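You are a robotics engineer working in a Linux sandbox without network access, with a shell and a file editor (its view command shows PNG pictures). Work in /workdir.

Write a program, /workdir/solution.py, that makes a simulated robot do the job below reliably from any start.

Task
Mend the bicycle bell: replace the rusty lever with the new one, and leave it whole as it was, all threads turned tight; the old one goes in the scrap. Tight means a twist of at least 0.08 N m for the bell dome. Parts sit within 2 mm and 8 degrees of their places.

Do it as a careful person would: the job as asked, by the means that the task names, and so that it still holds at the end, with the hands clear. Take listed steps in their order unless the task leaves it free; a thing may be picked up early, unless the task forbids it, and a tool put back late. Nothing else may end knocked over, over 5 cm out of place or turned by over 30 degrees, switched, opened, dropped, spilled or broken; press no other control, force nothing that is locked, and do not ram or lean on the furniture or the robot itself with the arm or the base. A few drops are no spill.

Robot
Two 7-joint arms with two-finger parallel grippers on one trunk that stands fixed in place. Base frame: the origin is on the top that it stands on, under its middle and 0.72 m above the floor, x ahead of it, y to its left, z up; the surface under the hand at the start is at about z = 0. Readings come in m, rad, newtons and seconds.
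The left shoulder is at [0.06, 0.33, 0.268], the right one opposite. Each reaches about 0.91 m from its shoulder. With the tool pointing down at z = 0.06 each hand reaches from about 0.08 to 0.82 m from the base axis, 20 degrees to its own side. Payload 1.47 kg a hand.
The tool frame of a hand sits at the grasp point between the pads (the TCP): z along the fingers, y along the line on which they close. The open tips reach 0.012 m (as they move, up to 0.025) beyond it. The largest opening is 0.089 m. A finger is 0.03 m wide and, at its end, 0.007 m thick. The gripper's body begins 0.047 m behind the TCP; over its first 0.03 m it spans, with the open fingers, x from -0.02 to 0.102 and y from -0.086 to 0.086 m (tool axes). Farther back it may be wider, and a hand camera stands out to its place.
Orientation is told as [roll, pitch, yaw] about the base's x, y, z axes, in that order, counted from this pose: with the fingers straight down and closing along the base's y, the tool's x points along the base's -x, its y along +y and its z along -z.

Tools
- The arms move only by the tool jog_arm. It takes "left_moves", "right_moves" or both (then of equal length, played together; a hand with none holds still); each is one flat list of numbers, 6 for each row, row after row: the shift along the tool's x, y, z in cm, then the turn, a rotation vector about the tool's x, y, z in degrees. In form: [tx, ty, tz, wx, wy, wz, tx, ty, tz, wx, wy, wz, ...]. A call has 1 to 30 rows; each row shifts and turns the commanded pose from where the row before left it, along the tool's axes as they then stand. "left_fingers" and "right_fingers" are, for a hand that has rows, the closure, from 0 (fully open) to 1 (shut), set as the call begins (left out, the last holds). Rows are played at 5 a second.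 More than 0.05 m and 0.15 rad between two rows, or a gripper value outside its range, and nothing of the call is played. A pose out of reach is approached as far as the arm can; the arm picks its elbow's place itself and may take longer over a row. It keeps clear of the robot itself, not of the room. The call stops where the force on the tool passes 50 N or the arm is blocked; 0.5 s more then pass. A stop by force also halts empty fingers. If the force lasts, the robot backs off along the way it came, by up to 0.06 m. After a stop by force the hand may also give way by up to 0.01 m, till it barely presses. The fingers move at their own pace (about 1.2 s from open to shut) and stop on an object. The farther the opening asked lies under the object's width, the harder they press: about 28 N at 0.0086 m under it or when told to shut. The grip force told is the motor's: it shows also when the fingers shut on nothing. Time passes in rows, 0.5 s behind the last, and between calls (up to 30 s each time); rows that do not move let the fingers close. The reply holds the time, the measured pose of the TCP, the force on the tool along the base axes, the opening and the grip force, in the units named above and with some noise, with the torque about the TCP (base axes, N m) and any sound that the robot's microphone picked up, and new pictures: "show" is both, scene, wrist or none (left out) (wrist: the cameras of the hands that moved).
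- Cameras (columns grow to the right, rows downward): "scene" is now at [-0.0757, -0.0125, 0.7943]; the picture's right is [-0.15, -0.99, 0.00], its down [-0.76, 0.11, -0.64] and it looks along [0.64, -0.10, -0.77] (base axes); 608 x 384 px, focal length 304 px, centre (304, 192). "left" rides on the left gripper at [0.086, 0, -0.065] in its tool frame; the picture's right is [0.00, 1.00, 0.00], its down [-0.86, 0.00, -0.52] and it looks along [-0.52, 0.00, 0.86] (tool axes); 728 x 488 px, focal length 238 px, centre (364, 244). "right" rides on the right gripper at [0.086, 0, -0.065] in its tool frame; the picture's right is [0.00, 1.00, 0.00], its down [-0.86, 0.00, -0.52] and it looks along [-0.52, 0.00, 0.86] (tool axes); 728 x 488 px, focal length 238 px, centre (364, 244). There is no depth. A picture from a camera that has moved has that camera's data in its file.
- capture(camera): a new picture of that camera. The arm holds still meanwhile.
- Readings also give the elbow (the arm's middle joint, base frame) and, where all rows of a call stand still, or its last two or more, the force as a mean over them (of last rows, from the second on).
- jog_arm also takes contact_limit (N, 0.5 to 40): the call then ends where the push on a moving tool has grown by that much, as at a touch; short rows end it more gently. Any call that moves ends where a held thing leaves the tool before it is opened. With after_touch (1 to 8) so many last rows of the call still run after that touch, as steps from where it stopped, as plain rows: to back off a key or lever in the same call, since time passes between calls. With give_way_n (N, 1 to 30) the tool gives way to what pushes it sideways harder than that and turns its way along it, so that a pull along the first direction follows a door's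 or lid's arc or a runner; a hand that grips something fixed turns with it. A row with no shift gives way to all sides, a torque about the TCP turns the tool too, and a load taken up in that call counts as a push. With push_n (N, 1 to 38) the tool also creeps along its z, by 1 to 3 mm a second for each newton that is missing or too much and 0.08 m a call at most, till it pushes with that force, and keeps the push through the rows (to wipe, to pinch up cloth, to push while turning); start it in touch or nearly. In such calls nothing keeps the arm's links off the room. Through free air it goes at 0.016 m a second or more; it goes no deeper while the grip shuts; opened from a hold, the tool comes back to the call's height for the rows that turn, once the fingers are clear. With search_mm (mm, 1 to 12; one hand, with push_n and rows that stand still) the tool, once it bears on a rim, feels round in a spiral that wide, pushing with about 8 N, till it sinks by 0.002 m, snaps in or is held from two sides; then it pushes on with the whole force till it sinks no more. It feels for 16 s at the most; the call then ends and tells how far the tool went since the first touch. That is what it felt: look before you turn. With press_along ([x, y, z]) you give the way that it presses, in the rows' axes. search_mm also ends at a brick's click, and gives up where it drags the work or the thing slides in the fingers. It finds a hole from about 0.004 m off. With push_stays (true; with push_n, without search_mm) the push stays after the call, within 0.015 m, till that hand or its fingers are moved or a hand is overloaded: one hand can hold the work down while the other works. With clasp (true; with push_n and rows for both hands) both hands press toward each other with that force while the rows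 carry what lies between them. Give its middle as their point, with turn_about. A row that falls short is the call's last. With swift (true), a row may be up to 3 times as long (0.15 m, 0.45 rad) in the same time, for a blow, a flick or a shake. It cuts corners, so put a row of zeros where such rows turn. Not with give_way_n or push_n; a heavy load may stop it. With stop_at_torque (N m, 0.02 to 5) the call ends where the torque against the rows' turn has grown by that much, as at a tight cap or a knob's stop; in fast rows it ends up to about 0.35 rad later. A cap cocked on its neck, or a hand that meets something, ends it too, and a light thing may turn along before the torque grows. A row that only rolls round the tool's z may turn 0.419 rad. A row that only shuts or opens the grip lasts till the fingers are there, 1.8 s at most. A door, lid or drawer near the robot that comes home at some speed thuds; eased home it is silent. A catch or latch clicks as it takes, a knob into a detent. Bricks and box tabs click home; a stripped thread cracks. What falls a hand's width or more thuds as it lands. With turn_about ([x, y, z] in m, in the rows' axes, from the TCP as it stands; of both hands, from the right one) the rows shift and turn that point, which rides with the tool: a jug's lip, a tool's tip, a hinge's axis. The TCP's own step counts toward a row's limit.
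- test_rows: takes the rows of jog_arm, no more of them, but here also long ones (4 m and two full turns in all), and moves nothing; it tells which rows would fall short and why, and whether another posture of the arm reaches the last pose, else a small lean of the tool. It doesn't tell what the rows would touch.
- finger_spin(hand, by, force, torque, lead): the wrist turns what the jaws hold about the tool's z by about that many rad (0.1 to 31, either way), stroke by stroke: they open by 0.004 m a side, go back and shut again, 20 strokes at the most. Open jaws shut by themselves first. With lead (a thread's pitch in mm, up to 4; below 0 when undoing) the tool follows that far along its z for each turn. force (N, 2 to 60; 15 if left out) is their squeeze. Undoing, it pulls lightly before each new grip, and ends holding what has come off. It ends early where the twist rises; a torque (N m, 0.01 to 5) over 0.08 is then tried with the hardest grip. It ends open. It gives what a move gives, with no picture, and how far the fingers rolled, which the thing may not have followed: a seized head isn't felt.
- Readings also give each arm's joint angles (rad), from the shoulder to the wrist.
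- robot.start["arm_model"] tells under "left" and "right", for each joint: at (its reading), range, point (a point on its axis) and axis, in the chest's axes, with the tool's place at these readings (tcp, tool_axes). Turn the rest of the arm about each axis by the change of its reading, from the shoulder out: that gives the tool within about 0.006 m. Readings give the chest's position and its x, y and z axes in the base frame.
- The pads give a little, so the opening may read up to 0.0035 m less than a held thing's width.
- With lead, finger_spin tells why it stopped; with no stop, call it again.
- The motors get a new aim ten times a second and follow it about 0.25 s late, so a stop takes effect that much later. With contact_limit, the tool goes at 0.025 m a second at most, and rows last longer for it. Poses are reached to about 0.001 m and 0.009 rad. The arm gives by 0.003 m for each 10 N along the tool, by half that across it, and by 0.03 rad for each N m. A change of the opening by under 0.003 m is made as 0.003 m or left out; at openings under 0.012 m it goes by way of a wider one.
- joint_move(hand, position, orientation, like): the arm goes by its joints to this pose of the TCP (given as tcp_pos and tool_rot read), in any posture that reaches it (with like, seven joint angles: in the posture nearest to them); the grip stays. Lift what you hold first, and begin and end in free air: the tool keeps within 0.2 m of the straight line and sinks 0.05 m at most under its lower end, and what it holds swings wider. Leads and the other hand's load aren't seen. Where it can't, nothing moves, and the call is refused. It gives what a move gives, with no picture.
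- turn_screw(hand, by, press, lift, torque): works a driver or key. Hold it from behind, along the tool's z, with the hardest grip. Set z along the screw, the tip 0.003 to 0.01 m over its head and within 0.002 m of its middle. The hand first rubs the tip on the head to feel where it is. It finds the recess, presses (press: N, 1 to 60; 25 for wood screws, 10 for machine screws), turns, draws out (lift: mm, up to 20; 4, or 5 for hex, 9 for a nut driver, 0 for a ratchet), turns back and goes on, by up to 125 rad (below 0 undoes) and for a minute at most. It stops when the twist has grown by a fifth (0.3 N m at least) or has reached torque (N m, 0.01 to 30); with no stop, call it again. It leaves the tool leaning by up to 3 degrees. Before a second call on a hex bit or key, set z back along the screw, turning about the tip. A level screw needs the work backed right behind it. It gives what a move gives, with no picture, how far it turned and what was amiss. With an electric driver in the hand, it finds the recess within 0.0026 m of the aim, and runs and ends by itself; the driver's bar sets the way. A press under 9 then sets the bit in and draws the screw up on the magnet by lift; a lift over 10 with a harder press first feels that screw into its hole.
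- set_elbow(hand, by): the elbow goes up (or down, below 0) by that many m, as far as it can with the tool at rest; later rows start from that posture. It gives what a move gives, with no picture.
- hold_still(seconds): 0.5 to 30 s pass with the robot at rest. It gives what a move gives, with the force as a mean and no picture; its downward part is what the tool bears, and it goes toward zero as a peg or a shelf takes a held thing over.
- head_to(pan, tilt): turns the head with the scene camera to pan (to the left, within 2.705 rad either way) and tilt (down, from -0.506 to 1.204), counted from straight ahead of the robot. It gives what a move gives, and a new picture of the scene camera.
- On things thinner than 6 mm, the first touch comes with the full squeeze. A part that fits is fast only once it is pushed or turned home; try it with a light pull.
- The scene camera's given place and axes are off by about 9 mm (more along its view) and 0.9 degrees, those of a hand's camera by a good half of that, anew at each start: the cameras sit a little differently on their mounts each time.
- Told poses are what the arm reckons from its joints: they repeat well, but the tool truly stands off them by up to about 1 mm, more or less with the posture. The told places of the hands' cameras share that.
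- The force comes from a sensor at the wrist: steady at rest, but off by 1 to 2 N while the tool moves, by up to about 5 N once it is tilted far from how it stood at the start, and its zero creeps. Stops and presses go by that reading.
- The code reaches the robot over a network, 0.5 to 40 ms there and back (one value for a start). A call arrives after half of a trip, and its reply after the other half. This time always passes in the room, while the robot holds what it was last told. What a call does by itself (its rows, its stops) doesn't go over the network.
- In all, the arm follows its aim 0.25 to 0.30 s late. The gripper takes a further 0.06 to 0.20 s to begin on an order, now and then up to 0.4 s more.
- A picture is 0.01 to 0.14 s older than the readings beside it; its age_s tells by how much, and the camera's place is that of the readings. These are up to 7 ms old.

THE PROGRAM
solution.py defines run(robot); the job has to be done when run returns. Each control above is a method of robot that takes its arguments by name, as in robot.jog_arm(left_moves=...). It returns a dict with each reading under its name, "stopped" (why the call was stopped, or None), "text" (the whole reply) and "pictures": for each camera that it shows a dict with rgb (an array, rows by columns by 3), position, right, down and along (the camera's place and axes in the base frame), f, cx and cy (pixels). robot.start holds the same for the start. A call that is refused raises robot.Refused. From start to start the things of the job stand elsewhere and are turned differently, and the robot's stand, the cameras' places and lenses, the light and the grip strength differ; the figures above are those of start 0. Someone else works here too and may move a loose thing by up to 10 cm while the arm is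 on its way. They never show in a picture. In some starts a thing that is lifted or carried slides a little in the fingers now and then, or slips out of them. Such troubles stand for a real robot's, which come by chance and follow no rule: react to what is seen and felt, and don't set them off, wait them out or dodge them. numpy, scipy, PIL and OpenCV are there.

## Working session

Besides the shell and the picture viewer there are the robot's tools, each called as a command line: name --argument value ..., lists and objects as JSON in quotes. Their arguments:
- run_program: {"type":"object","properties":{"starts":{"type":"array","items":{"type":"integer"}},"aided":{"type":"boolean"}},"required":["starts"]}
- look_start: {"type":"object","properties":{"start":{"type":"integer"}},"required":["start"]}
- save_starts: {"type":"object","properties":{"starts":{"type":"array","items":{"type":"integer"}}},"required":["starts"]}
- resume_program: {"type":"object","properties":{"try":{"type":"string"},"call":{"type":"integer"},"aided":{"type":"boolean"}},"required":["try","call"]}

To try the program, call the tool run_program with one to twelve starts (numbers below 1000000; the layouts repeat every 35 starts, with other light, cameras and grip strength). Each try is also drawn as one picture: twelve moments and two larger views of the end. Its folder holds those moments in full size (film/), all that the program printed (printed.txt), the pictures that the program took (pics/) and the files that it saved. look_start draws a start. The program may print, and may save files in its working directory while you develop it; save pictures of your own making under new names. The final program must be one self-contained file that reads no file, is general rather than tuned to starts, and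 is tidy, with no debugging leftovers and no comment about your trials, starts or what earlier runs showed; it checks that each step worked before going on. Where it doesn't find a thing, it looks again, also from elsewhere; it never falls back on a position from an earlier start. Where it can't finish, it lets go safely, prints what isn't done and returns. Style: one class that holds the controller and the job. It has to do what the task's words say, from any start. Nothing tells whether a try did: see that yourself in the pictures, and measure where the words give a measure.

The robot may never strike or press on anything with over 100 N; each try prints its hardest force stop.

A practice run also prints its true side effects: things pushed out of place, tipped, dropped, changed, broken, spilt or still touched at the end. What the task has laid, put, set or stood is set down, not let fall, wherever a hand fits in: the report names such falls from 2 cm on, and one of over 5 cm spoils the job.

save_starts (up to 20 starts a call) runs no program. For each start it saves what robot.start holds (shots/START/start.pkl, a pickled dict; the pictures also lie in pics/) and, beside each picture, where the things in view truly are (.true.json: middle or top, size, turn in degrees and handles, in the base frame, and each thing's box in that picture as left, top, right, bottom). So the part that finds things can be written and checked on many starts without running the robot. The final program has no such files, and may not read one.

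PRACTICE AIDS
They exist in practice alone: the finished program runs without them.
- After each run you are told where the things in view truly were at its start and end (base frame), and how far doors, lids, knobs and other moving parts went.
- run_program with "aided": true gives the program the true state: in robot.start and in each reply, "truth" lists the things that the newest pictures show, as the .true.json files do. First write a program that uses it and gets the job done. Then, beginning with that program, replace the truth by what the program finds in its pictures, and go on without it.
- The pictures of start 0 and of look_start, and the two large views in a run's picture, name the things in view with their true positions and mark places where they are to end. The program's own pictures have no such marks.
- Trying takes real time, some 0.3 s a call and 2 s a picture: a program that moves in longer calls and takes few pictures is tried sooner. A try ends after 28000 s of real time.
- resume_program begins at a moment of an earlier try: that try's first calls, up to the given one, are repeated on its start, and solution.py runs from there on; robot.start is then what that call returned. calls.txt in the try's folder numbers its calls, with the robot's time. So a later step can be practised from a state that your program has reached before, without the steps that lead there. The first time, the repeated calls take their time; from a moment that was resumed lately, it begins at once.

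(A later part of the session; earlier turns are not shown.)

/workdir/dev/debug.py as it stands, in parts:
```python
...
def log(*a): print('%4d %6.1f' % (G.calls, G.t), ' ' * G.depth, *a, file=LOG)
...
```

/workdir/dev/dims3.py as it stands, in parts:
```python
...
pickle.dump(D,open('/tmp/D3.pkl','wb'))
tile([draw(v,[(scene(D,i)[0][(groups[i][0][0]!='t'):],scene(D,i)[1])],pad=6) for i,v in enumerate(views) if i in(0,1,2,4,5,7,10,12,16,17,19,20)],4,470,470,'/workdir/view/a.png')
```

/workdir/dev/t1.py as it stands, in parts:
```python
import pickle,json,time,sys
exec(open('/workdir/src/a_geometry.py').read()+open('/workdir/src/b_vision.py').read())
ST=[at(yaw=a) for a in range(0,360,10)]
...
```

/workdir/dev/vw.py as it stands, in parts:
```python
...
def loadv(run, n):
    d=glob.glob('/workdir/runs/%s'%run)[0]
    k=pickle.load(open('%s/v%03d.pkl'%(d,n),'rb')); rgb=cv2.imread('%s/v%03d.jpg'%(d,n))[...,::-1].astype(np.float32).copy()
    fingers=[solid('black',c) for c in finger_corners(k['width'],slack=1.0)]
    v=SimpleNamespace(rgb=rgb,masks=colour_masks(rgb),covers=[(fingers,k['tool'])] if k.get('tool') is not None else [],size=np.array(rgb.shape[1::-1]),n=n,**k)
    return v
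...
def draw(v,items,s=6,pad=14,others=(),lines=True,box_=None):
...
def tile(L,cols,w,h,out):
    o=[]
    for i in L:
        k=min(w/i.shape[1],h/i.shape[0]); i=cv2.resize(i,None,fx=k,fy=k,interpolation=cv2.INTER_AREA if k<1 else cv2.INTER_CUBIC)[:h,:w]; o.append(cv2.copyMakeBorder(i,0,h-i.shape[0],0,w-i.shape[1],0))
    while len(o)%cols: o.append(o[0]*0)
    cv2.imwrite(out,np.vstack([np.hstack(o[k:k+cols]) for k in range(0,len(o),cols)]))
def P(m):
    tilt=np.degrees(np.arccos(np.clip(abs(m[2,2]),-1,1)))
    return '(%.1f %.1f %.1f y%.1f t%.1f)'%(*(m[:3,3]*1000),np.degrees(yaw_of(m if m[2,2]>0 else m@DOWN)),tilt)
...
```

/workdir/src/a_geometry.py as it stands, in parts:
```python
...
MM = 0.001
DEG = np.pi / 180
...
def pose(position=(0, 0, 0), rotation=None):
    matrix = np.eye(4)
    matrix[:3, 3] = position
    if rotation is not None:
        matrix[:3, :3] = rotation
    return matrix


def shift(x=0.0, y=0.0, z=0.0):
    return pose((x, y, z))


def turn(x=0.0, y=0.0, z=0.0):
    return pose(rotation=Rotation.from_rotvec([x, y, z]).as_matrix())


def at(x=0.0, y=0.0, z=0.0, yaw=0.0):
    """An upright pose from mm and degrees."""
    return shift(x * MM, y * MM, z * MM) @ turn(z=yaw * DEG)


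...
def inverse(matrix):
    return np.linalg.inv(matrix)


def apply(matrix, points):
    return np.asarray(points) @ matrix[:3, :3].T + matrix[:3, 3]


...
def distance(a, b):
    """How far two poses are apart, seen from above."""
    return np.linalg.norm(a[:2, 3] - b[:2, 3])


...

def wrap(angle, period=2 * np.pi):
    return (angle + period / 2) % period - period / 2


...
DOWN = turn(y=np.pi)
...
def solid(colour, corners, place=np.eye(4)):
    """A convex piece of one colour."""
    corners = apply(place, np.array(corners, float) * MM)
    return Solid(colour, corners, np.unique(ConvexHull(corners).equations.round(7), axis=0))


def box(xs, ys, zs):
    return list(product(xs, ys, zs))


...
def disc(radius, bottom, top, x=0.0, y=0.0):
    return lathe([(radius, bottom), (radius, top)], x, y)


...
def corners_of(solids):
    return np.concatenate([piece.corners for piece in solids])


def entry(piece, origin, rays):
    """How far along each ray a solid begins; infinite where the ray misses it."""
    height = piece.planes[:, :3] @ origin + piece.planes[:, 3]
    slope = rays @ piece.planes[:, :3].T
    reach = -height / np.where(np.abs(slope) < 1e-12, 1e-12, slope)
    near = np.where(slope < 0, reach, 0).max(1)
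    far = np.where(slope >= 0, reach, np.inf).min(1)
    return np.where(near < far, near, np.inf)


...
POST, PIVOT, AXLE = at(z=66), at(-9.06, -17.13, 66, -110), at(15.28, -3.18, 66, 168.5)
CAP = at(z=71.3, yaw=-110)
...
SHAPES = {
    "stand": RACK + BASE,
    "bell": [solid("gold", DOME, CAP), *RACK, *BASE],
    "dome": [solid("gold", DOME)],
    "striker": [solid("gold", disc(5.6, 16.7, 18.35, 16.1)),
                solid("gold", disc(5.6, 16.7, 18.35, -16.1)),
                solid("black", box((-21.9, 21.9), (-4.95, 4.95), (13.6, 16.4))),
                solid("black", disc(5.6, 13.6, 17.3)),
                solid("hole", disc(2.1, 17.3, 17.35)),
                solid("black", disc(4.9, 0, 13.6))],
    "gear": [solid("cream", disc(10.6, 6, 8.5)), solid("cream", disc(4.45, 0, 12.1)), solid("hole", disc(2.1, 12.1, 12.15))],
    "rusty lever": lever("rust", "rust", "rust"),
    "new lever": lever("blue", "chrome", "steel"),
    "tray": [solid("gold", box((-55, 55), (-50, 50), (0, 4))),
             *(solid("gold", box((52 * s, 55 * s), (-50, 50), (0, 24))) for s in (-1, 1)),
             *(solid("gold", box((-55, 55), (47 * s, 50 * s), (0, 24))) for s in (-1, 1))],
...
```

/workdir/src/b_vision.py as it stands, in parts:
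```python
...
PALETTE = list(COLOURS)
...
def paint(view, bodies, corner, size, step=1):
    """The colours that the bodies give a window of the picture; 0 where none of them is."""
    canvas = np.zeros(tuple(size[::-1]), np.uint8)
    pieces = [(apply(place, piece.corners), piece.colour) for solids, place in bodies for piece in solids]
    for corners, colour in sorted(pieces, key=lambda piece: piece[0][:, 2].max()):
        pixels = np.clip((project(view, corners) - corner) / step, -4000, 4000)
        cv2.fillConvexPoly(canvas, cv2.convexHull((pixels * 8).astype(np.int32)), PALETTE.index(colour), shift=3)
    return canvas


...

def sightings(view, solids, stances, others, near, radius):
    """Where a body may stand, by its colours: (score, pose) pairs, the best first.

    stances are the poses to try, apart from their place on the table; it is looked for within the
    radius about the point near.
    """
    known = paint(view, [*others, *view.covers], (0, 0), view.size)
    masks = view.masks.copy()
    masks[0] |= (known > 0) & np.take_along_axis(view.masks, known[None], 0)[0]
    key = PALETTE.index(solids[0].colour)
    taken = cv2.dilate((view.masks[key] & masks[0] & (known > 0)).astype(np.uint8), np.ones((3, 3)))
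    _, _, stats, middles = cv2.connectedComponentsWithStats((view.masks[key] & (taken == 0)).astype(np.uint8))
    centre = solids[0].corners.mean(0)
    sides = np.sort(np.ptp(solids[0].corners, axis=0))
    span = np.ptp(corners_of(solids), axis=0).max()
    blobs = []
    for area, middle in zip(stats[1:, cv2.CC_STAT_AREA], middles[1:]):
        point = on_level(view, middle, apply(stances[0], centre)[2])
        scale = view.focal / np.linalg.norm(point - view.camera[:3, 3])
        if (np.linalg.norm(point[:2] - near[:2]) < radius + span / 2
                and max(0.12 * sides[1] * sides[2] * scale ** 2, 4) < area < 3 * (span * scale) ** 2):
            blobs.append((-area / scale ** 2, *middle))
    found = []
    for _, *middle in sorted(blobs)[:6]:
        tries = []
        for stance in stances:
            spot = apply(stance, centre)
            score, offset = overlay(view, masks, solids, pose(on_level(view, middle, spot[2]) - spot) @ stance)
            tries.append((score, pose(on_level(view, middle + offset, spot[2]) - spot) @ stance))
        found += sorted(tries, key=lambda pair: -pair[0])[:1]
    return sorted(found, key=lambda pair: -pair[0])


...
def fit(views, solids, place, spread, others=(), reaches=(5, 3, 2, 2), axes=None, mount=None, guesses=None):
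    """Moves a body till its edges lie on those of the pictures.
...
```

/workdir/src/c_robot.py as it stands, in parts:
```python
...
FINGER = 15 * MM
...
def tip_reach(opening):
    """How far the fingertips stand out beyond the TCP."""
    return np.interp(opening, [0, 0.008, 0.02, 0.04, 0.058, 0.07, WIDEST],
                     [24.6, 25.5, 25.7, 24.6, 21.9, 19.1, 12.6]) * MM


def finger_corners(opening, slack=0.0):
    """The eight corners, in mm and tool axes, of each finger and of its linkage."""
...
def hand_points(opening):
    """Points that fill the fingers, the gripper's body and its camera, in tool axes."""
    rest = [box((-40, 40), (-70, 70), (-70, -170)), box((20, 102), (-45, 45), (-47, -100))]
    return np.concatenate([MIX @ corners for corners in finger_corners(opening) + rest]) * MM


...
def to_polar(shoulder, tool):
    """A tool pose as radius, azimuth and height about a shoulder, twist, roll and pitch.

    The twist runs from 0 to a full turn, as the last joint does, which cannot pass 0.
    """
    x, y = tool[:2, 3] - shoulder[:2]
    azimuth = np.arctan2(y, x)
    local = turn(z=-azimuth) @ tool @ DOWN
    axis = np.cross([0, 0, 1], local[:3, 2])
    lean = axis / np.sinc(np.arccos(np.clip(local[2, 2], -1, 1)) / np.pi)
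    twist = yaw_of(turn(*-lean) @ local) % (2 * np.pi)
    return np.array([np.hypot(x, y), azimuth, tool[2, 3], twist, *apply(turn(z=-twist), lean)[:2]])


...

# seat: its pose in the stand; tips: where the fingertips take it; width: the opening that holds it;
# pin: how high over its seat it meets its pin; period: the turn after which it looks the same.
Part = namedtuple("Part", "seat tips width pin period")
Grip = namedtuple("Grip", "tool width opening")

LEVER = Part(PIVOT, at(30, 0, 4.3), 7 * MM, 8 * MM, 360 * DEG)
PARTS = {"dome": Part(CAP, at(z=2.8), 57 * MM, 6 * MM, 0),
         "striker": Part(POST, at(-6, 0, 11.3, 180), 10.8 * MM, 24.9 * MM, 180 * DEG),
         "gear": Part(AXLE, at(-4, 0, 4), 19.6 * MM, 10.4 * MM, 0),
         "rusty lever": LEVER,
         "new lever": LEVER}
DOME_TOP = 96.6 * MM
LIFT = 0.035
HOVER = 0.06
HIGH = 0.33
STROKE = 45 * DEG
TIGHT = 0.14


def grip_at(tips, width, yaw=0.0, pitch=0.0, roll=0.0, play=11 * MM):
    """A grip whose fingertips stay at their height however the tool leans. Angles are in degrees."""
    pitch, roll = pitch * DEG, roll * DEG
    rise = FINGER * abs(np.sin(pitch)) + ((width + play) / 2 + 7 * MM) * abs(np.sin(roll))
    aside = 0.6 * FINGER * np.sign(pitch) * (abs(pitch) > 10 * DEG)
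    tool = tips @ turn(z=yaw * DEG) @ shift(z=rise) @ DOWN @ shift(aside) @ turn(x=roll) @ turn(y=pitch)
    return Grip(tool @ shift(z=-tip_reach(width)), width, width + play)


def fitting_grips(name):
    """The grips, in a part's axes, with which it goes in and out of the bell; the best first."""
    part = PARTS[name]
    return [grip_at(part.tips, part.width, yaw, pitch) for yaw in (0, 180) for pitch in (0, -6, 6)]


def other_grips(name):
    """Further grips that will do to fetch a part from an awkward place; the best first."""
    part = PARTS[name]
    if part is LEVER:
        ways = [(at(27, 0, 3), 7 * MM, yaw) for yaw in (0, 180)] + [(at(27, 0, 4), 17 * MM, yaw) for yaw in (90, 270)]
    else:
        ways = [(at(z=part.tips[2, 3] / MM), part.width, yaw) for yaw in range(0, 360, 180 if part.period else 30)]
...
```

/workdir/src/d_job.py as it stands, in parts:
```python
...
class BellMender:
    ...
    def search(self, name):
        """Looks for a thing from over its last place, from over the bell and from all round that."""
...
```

```bash
cd /workdir; grep -h "fit stand" runs/021_start27/log.txt | cut -c1-200; python3 - <<'E'
p='/workdir/src/a_geometry.py'; s=open(p).read()
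s=s.replace('''def wrap(angle''','''def tilt_of(matrix):
    return np.arccos(np.clip(matrix[2, 2], -1, 1))


def lean_of(axis):
    """The shortest turn from straight up to a unit vector, as a rotation vector."""
    heading = np.arctan2(axis[1], axis[0])
    return np.arccos(np.clip(axis[2], -1, 1)) * np.array([-np.sin(heading), np.cos(heading), 0])


def wrap(angle''')
s=s.replace('''def entry(piece''','''def middle_of(solids, place):
    """Upright axes in the middle of a body."""
    corners = apply(place, corners_of(solids))
    return pose((corners.min(0) + corners.max(0)) / 2)


def bottom_of(solids, place):
    return apply(place, corners_of(solids))[:, 2].min()


def stances(solids, up, level, step=15):
    """The poses, turned by so many degrees each, in which a body rests on a level with one of its directions up."""
    rest = turn(*-lean_of(np.divide(up, np.linalg.norm(up))))
    return [shift(z=level - bottom_of(solids, rest)) @ at(yaw=yaw) @ rest for yaw in range(0, 360, step)]


def entry(piece''')
s=s.replace('''    "striker": [solid("gold", disc(5.6, 16.7, 18.35, 16.1)),
                solid("gold", disc(5.6, 16.7, 18.35, -16.1)),
                solid("black", box((-21.9, 21.9), (-4.95, 4.95), (13.6, 16.4))),
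''','''    "striker": [solid("black", box((-21.9, 21.9), (-4.95, 4.95), (13.6, 16.4))),
                solid("gold", disc(5.6, 16.7, 18.35, 16.1)),
                solid("gold", disc(5.6, 16.7, 18.35, -16.1)),
''')
s=s.replace('''solid("black", disc(4.9, 0, 13.6))],
    "gear": [solid("cream", disc(10.6, 6, 8.5)), solid("cream", disc(4.45, 0, 12.1)), solid("hole", disc(2.1, 12.1, 12.15))],
''','''solid("black", disc(4.9, 0, 13.6))],
    "gear": [solid("cream", disc(10.6, 6, 8.5)),
             solid("cream", disc(4.45, 0, 12.1)),
             solid("hole", disc(2.1, 12.1, 12.15)),
             solid("hole", disc(2.1, -0.05, 0))],
''')
open(p,'w').write(s)

p='/workdir/src/b_vision.py'; s=open(p).read()
s=s.replace('''def sightings(view, solids, stances, others, near, radius):
    """Where a body may stand, by its colours: (score, pose) pairs, the best first.

    stances are the poses to try,''','''def sightings(view, solids, poses, others, near, radius):
    """Where a body may stand, by its colours: (score, pose) pairs, the best first.

    poses are those to try,''').replace("apply(stances[0], centre)","apply(poses[0], centre)").replace("for stance in stances:","for stance in poses:")
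s=s.replace('''    pieces = [(apply(place, piece.corners), piece.colour) for solids, place in bodies for piece in solids]
    for corners, colour in sorted(pieces, key=lambda piece: piece[0][:, 2].max()):''','''    pieces = [(apply(place, piece.corners), piece.colour) for solids, place in bodies for piece in solids]
    for corners, colour in sorted(pieces, key=lambda piece: piece[0][:, 2].max()):''')
s+='''

def recognise(views, solids, rests, levels, others, near, guesses=()):
    """How a body lies near a point, from pictures of several sides: the share of its outline found, and its pose.

    rests are the directions in it that may point up, levels the heights on which it may lie.
    """
    guesses, best = list(guesses), (0.0, 0.0, None)
    for up, level in product(rests, levels):
        poses = stances(solids, up, level)
        found = [pair for view in views for pair in sightings(view, solids, poses, others, near, 0.06)]
        guesses += [place for score, place in sorted(found, key=lambda pair: -pair[0])[:2] if score > 0.25]
    for guess in guesses:
        place, share, _ = fit(views, solids, guess, (5, 5, 2, 8, 8, 10), others, (8, 5, 3, 2, 2), middle_of(solids, guess))
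        afloat = np.abs(bottom_of(solids, place) - np.array(levels)).min()
        best = max(best, (share - min(0.04 * afloat / MM, 0.12), share, place), key=lambda result: result[0])
    return best[1:]
'''
open(p,'w').write(s)

p='/workdir/src/c_robot.py'; s=open(p).read()
s=s.replace('''    axis = np.cross([0, 0, 1], local[:3, 2])
    lean = axis / np.sinc(np.arccos(np.clip(local[2, 2], -1, 1)) / np.pi)
''','''    lean = lean_of(local[:3, 2])
''')
s=s.replace('''    rest = [box((-40, 40), (-70, 70), (-70, -170)), box((20, 102), (-45, 45), (-47, -100))]
    return''','''    body = box((-58, 40), (-70, 70), (-85, -170))
    camera = [(x, y, z) for front, z in ((82, -47), (120, -95)) for x in (-20, front) for y in (-45, 45)]
    return''').replace("finger_corners(opening) + rest]","[*finger_corners(opening), body, camera]]")
s=s[:s.index('# seat: its pose in the stand')]+'''# seat: its pose in the stand; tips: where the fingertips take it; width: the opening that holds it;
# pin: how high over its seat it meets its pin; period: the turn after which it looks the same, 0 if round;
# pinches: pairs of points by which it can be held; rests: the directions in it that may point up after a fall.
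Part = namedtuple("Part", "seat tips width pin period pinches rests")
Grip = namedtuple("Grip", "tool width opening")

UP, UNDER = (0, 0, 1), (0, 0, -1)
LEVER = Part(PIVOT, at(30, 0, 4.3), 7 * MM, 8 * MM, 360 * DEG,
             [((28, -3.5, 7), (28, 3.5, 7)), ((28, 0, 0), (28, 0, 14)), ((36, 0, 7), (-19.1, 12.4, 1.2))],
             [UP, (0, 1, 0), (0.34, -0.94, 0), (-0.2, 0.1, -1)])
PARTS = {"dome": Part(CAP, at(z=2.8), 57 * MM, 6 * MM, 0, [((0, -28.5, 5), (0, 28.5, 5))], [UP, UNDER]),
         "striker": Part(POST, at(-6, 0, 11.3, 180), 10.8 * MM, 24.9 * MM, 180 * DEG,
                         [((0, -5.4, 12), (0, 5.4, 12)), ((-21.9, 0, 14.5), (21.9, 0, 14.5))],
                         [UP, UNDER, (0, 1, 0.1), (-0.63, 0, 0.78)]),
         "gear": Part(AXLE, at(-4, 0, 4), 19.6 * MM, 10.4 * MM, 0, [((0, -9.8, 7.2), (0, 9.8, 7.2))],
                      [UP, UNDER, (0.68, 0, 0.73), (1, 0, 0)]),
         "rusty lever": LEVER,
         "new lever": LEVER}
PLAY = 11 * MM
DOME_TOP = 96.6 * MM
LIFT = 0.035
HOVER = 0.06
HIGH = 0.33
STROKE = 45 * DEG
TIGHT = 0.14


def fitting_grips(name):
    """The grips, in a part's axes, with which it goes in and out of the bell; the best first."""
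    part, grips = PARTS[name], []
    for yaw, pitch in product((0, np.pi), (0,) if name == "dome" else (0, -6 * DEG, 6 * DEG)):
        tips = part.tips @ turn(z=yaw) @ shift(z=FINGER * abs(np.sin(pitch))) @ DOWN @ turn(y=pitch)
        grips.append(Grip(tips @ shift(z=-tip_reach(part.width)), part.width, part.width + PLAY))
    return grips


def spins(name):
    """The turns about its axis that leave a round part as it is; the smallest first."""
    return [at(yaw=yaw) for yaw in ([0] if PARTS[name].period else sorted(range(-150, 181, 30), key=abs))]


def setting_pitch(name, held, width):
    """The pitch at which the hand sets a part down best, upright and from no height, and how bad that is."""
    pitches = np.arange(-42, 86) * DEG
    ups = np.array([np.sin(pitches), 0 * pitches, -np.cos(pitches)])
    tilts = np.arccos(np.clip(held[:3, 2] @ ups, -1, 1))
    falls = (apply(held, corners_of(SHAPES[name])) @ ups).min(0) - (hand_points(width) @ ups).min(0)
    costs = (tilts + 0.1 * np.abs(pitches)) / DEG + (np.maximum(falls, 0) / (6 * MM)) ** 2
    return pitches[costs.argmin()], costs.min()


def pinch_grips(name, place, ends):
    """The grips that close on two points of a part and keep off the rest of it and off the ground, and their costs."""
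    x, y, z = ends[1] - ends[0]
    width, corners = np.hypot(x, y), apply(place, corners_of(SHAPES[name]))
    if abs(z) > 0.4 * width:
        return
    tip, hand = tip_reach(width), hand_points(width)
    for side, pitch, aside in product((1, -1), (0, 15, -15, 30, -30, -42, 45, 58, 68), (0, 4, -4, 8, -8, 11, -11)):
        tool = pose(ends.mean(0)) @ turn(z=np.arctan2(-side * x, side * y)) @ DOWN @ turn(y=pitch * DEG)
        tool = tool @ shift(aside * MM, 0, -tip)
        across, _, along = apply(inverse(tool), ends).T
        room = (apply(tool, hand)[:, 2].min() - corners[:, 2].min() - 0.8 * MM) / np.cos(pitch * DEG)
        hold = min(5 * MM, tip + room - along.max())
        tool = tool @ shift(z=along.max() + hold - tip)
        beside = np.abs(apply(inverse(tool), corners) - [0, 0, tip - 0.05]) - [FINGER + MM, width / 2 + 2 * MM, 0.05 + MM]
        if hold > 1.8 * MM and np.abs(across).max() < 12 * MM and not ((beside * [1, -1, 1]) < 0).all(1).any():
            cost = setting_pitch(name, inverse(tool) @ place, width)[1] + 0.1 * abs(pitch) + 0.2 * abs(aside) - 2 * hold / MM
            yield cost, Grip(inverse(place) @ tool, width, width + PLAY)


def loose_grips(name, place):
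    """The grips, in a part's axes, that take it however it lies; those first that can set it down most upright."""
    lean = lean_of(place[2, :3])
    facing = place @ turn(z=np.arctan2(-lean[0], lean[1]) * (PARTS[name].period == 0))
    rated = [pair for spin in spins(name)[:6] for ends in PARTS[name].pinches
             for pair in pinch_grips(name, place, apply(facing @ spin, np.array(ends) * MM))]
    return [grip for _, grip in sorted(rated, key=lambda pair: pair[0])]
'''
open(p,'w').write(s)
E
cat > dev/t_rec.py <<'E'
exec(open('/workdir/dev/vw.py').read())
import re,time
L=[]
for f in sorted(glob.glob('/workdir/runs/022_*/log.txt')):
    run=f.split('/')[-2]
    for l in open(f):
        m=re.search(r'DROP (.*?) +(over)? *\(.*views (\[.*?\]) TRUE (\[.*?\]) y(\S+) t(\d+)',l)
        if not m or eval(m[4])[2]>.1: continue
        name=m[1]; c=np.array(eval(m[4])); V=[loadv(run,n) for n in eval(m[3])]
        oth=[(SHAPES[n],p) for n,p in V[0].places.items() if n in ('stand','tray') or n in V[0].seated]
        t=time.time(); so=SHAPES[name]; lv=V[0].level
        wide=sorted([p for v in V for up in PARTS[name].rests for p in sightings(v,so,stances(so,up,lv,30),oth,V[0].places['stand'][:2,3],.6)],key=lambda p:-p[0])
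        w=' '.join('%.2f%s'%(s,'*' if np.linalg.norm(middle_of(so,p)[:2,3]-c[:2])<.02 else '') for s,p in wide[:1]+[q for q in wide if np.linalg.norm(middle_of(so,q[1])[:2,3]-c[:2])>.02][:1])
        t1=time.time()
        sh,p=recognise(V,so,PARTS[name].rests,[lv],oth,c)
        per=' '.join('%.2f'%recognise(V,so,[up],[lv],oth,c)[0] for up in PARTS[name].rests)
        if p is None: print(run,name,'none',w); continue
        g=loose_grips(name,p); pt=lambda T: np.degrees(np.arctan2(T[2,0],-T[2,2]))
        e=''
        if g:
            h=inverse(g[0].tool); pp,cost=setting_pitch(name,h,g[0].width); T=DOWN@turn(y=pp)
            e='%d grips w%.0f %.0f>%.0f tilt %.0f fall %.0f'%(len(g),g[0].width*1e3,pt(p@g[0].tool),pp/DEG,tilt_of(T@h)/DEG,1e3*(bottom_of(so,T@h)-apply(T,hand_points(g[0].width))[:,2].min()))
        print(run[9:],name[:7],'wide',w,'| %.2f [%s]'%(sh,per),'t%.0f/%s'%(tilt_of(p)/DEG,m[6]),'bot %.1f'%(1e3*(bottom_of(so,p)-lv)),'d',np.round((middle_of(so,p)[:3,3]-c)*1e3).astype(int),'%.0f+%.0fs'%(t1-t,(time.time()-t1)/2),e)
E
python3 dev/t_rec.py
```

```text
 157  231.5       fit stand v18 share 0.94 (439.0 127.4 -0.1 y44.9 t0.0) moved [0.4 -0.2 0.1 0.0 0.0 0.0] mount [-3.6 0.1 6.4 0.4 -0.4 -0.1] TRUE [0.48, 0.02, 0.013] y46.0 t0
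10 dome wide 0.80* 0.74 | 0.99 [0.99 0.99] t3/0 bot -2.0 d [ 0  0 -2] 0+1s 212 grips w57 -0>2 tilt 1 fall 0
10 striker wide 0.97 0.97 | 0.55 [0.55 0.09 0.32 0.14] t6/180 bot 0.4 d [79 64  1] 2+2s 182 grips w44 -0>-5 tilt 3 fall -7
12 dome wide 0.75* 0.28 | 0.89 [0.63 0.89] t176/180 bot 1.3 d [0 0 2] 0+1s 660 grips w57 -42>81 tilt 53 fall 7
3 dome wide 0.74* 0.21 | 0.94 [0.83 0.94] t177/170 bot 1.5 d [ 1  2 -1] 1+1s 688 grips w57 -42>81 tilt 54 fall 7
4 dome wide 0.83* 0.19 | 0.94 [0.93 0.94] t174/0 bot -15.5 d [  0  -1 -15] 1+1s 632 grips w57 -42>81 tilt 51 fall 8
4 striker wide 0.70* 0.45 | 0.98 [0.62 0.98 0.59 0.48] t178/180 bot 0.0 d [-1  0  0] 2+2s 64 grips w11 68>-42 tilt 70 fall 1
4 gear wide 0.97* 0.73 | 0.97 [0.97 0.94 0.95 0.55] t5/180 bot -0.8 d [ 0 -1 -1] 1+2s 304 grips w20 -0>-5 tilt 0 fall -1
4 rusty l wide 0.60* 0.43 | 0.98 [0.31 0.98 0.10 0.24] t90/90 bot 0.2 d [5 0 1] 1+1s 32 grips w55 -0>73 tilt 18 fall 7
4 new lev wide 0.81 0.81 | 0.77 [0.39 0.46 0.77 0.33] t89/90 bot 1.3 d [ 4 -1  5] 1+1s 52 grips w57 -0>73 tilt 17 fall 7
6 dome wide 0.85* 0.23 | 0.96 [0.96 0.92] t1/0 bot -1.3 d [ 0  0 -2] 1+1s 208 grips w57 -0>-1 tilt 0 fall -0
6 striker wide 0.92 0.92 | 0.94 [0.94 0.65 0.89 0.34] t82/84 bot -1.6 d [-5  3  0] 2+2s 48 grips w44 68>-14 tilt 0 fall -3
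6 gear wide 0.99 0.99 | 0.95 [0.95 0.90 0.92 0.55] t37/43 bot -0.4 d [ 0 -1  0] 1+1s 126 grips w20 -0>37 tilt 0 fall 6
6 rusty l wide 0.60* 0.31 | 0.99 [0.29 0.39 0.99 0.32] t90/90 bot 0.2 d [-1 -4  5] 1+1s 60 grips w57 -0>73 tilt 18 fall 8
7 dome wide 0.84* 0.21 | 0.99 [0.99 1.00] t1/0 bot -0.3 d [ 0  0 -1] 0+1s 208 grips w57 -0>-1 tilt 0 fall -0
```

```bash
cd /workdir; python3 - <<'E'
p='/workdir/src/b_vision.py'; s=open(p).read()
s=s[:s.index('def recognise')]+'''def recognise(views, solids, rests, levels, others, near, guesses=()):
    """How a body lies near a point, from pictures of several sides: how well that fits, and its pose.

    rests are the directions in it that may point up, levels the heights on which it may lie. That it
    leans or hangs on something is believed only if it fits clearly better.
    """
    guesses, results = list(guesses), [(0.0, None)]
    for up, level in product(rests, levels):
        poses = stances(solids, up, level)
        found = [pair for view in views for pair in sightings(view, solids, poses, others, near, 0.04)]
        guesses += [place for score, place in sorted(found, key=lambda pair: -pair[0])[:2] if score > 0.25]
    for place in guesses:
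        for spread, doubt in (((5, 5, 0, 0, 0, 10), 0.0), ((5, 5, 3, 10, 10, 10), 0.1)):
            place, share, _ = fit(views, solids, place, spread, others, (8, 5, 3, 2, 2), middle_of(solids, place))
            if bottom_of(solids, place) > min(levels) - 2.5 * MM:
                results.append((share - doubt, place))
    return max(results, key=lambda result: result[0])
'''
open(p,'w').write(s)
p='/workdir/src/c_robot.py'; s=open(p).read()
s=s.replace("(-0.2, 0.1, -1)","(0.29, 0, -0.96)").replace("(0, 1, 0.1), (-0.63","(0, 1, 0.11), (-0.63")
open(p,'w').write(s)
E
python3 dev/t_rec.py | cut -c1-150; cat > /tmp/a.py <<'E'
exec(open('/workdir/dev/vw.py').read())
L=[]
for run,name,ns in (('022_start10','striker',[13,14,15,16]),('022_start6','striker',[13,14,15,16]),('022_start6','gear',[17,18,19,20]),('022_start4','new lever',[29,30,31,32])):
    V=[loadv(run,n) for n in ns]; so=SHAPES[name]
    oth=[(SHAPES[n],p) for n,p in V[0].places.items() if n in ('stand','tray') or n in V[0].seated]
    wide=sorted([(p[0],p[1],v) for v in V for up in PARTS[name].rests for p in sightings(v,so,stances(so,up,0,30),oth,V[0].places['stand'][:2,3],.6)],key=lambda p:-p[0])
    seen=[]
    for s,p,v in wide:
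        if all(distance(p,q)>.03 for q in seen) and len(seen)<4:
            seen.append(p); im=draw(v,[(so,p)],s=4,pad=25); im=cv2.resize(im,(200,200)); cv2.putText(im,'%s %.2f %.0f %.0f'%(name[:3],s,*p[:2,3]*1e3),(2,14),0,.45,(0,0,255),1); L.append(im)
    while len(L)%4: L.append(L[0]*0)
tile(L,8,200,200,'/workdir/view/a.png')
E
python3 /tmp/a.py
```

```text
10 dome wide 0.80* 0.74 | 0.98 [0.98 0.27] t0/0 bot -0.0 d [0 0 0] 0+1s 180 grips w57 -0>0 tilt 0 fall -1
10 striker wide 0.97 0.97 | 0.97 [0.42 0.97 0.32 0.34] t180/180 bot 0.0 d [0 1 0] 2+3s 60 grips w11 68>-42 tilt 70 fall 1
12 dome wide 0.75* 0.28 | 0.81 [0.32 0.81] t180/180 bot -0.0 d [1 0 0] 0+1s 696 grips w57 -42>82 tilt 56 fall 8
3 dome wide 0.74* 0.21 | 0.88 [0.32 0.88] t180/170 bot 0.0 d [ 1  2 -3] 1+1s 696 grips w57 -42>82 tilt 56 fall 8
4 dome wide 0.83* 0.19 | 0.97 [0.97 0.21] t0/0 bot 0.0 d [ 0 -1 -1] 1+1s 180 grips w57 -0>0 tilt 0 fall -1
4 striker wide 0.70* 0.45 | 0.97 [0.37 0.97 0.40 0.39] t180/180 bot 0.0 d [-1  0  0] 2+3s 60 grips w11 68>-42 tilt 70 fall 1
4 gear wide 0.97* 0.73 | 0.95 [0.95 0.84 0.86 0.50] t0/180 bot -0.0 d [ 0 -1  0] 2+2s 300 grips w20 -0>0 tilt 0 fall -2
4 rusty l wide 0.60* 0.43 | 0.98 [0.31 0.98 0.16 0.26] t90/90 bot -0.0 d [5 0 1] 1+2s 52 grips w55 -30>58 tilt 6 fall 17
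4 new lev wide 0.72 0.72 | 0.66 [0.39 0.40 0.66 0.28] t89/90 bot 1.1 d [ 4 -1  5] 1+2s 52 grips w56 -0>73 tilt 17 fall 7
6 dome wide 0.85* 0.23 | 0.96 [0.96 0.26] t0/0 bot -0.0 d [ 0 -1 -1] 1+1s 180 grips w57 -0>0 tilt 0 fall -1
6 striker wide 0.92 0.92 | 0.86 [0.25 0.39 0.86 0.27] t84/84 bot 0.0 d [-5  4  1] 2+3s 46 grips w44 68>-16 tilt 0 fall -3
6 gear wide 0.99 0.99 | 0.85 [0.85 0.81 0.85 0.51] t37/43 bot -0.4 d [ 0 -1  0] 1+2s 126 grips w20 -0>37 tilt 0 fall 6
6 rusty l wide 0.60* 0.26 | 0.89 [0.23 0.32 0.89 0.29] t90/90 bot 0.1 d [-1 -4  5] 1+2s 60 grips w57 -0>73 tilt 18 fall 8
7 dome wide 0.84* 0.21 | 0.98 [0.98 0.32] t0/0 bot 0.0 d [ 0  0 -1] 1+1s 180 grips w57 -0>0 tilt 0 fall -1
```

View /workdir/view/a.png

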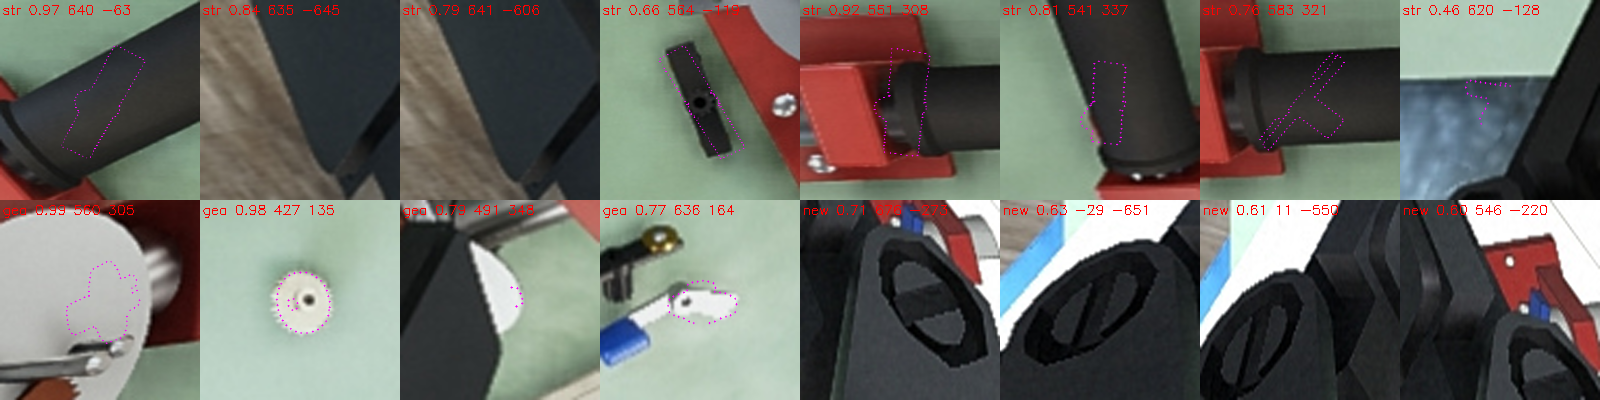

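```bash
cd /workdir; python3 - <<'E'
p='/workdir/src/b_vision.py'; s=open(p).read()
old=s[s.index('    masks = view.masks.copy()'):s.index('    centre = solids[0].corners.mean(0)')]
new='''    explained = (known > 0) & np.take_along_axis(view.masks, known[None], 0)[0]
    masks = view.masks & ~explained
    masks[0] |= explained
    key = view.masks[PALETTE.index(solids[0].colour)]
    taken = cv2.dilate((key & explained).astype(np.uint8), np.ones((3, 3)))
    _, _, stats, middles = cv2.connectedComponentsWithStats((key & (taken == 0)).astype(np.uint8))
'''
open(p,'w').write(s.replace(old,new))
E
cat > /tmp/a.py <<'E'
exec(open('/workdir/dev/vw.py').read())
V=[loadv('022_start4',n) for n in (17,18,19,20)]; so=SHAPES['gear']; lv=V[0].level; print(lv)
c=np.array([.264,-.141,.006])
L=[]
for up in (UP,UNDER):
    sh,p=recognise(V,so,[up],[lv],[],c); print(sh,P(p))
    L+=[draw(v,[(so,p)],s=9,pad=6) for v in V]
tile(L,4,380,380,'/workdir/view/a.png')
for z0,z1 in ((3.6,6.1),(4.5,6.1),(4.5,7),(5,6.5),(5,7.5),(6,7.5),(6,8.5)):
    d=[solid('cream',disc(10.6,z0,z1))]; p,sh,_=fit(V,d,shift(*c[:2],lv),(3,3,3,0,0,0)); print(z0,z1,'%.2f'%sh,P(p))
E
python3 /tmp/a.py
```

```text
-0.0004999999999999919
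0.9482758620689655 (264.2 -141.8 -0.5 y24.5 t0.0)
0.8385474860335196 (264.5 -141.9 13.3 y5.1 t1.8)
3.6 6.1 0.89 (264.4 -141.9 1.0 y0.0 t0.0)
4.5 6.1 0.95 (264.4 -141.9 0.8 y0.0 t0.0)
4.5 7 0.88 (264.4 -141.9 0.1 y0.0 t0.0)
5 6.5 0.94 (264.3 -141.9 0.5 y0.0 t0.0)
5 7.5 0.88 (264.4 -141.9 -0.3 y0.0 t0.0)
6 7.5 0.95 (264.3 -141.9 -0.5 y0.0 t0.0)
6 8.5 0.88 (264.4 -141.9 -1.3 y0.0 t0.0)
```

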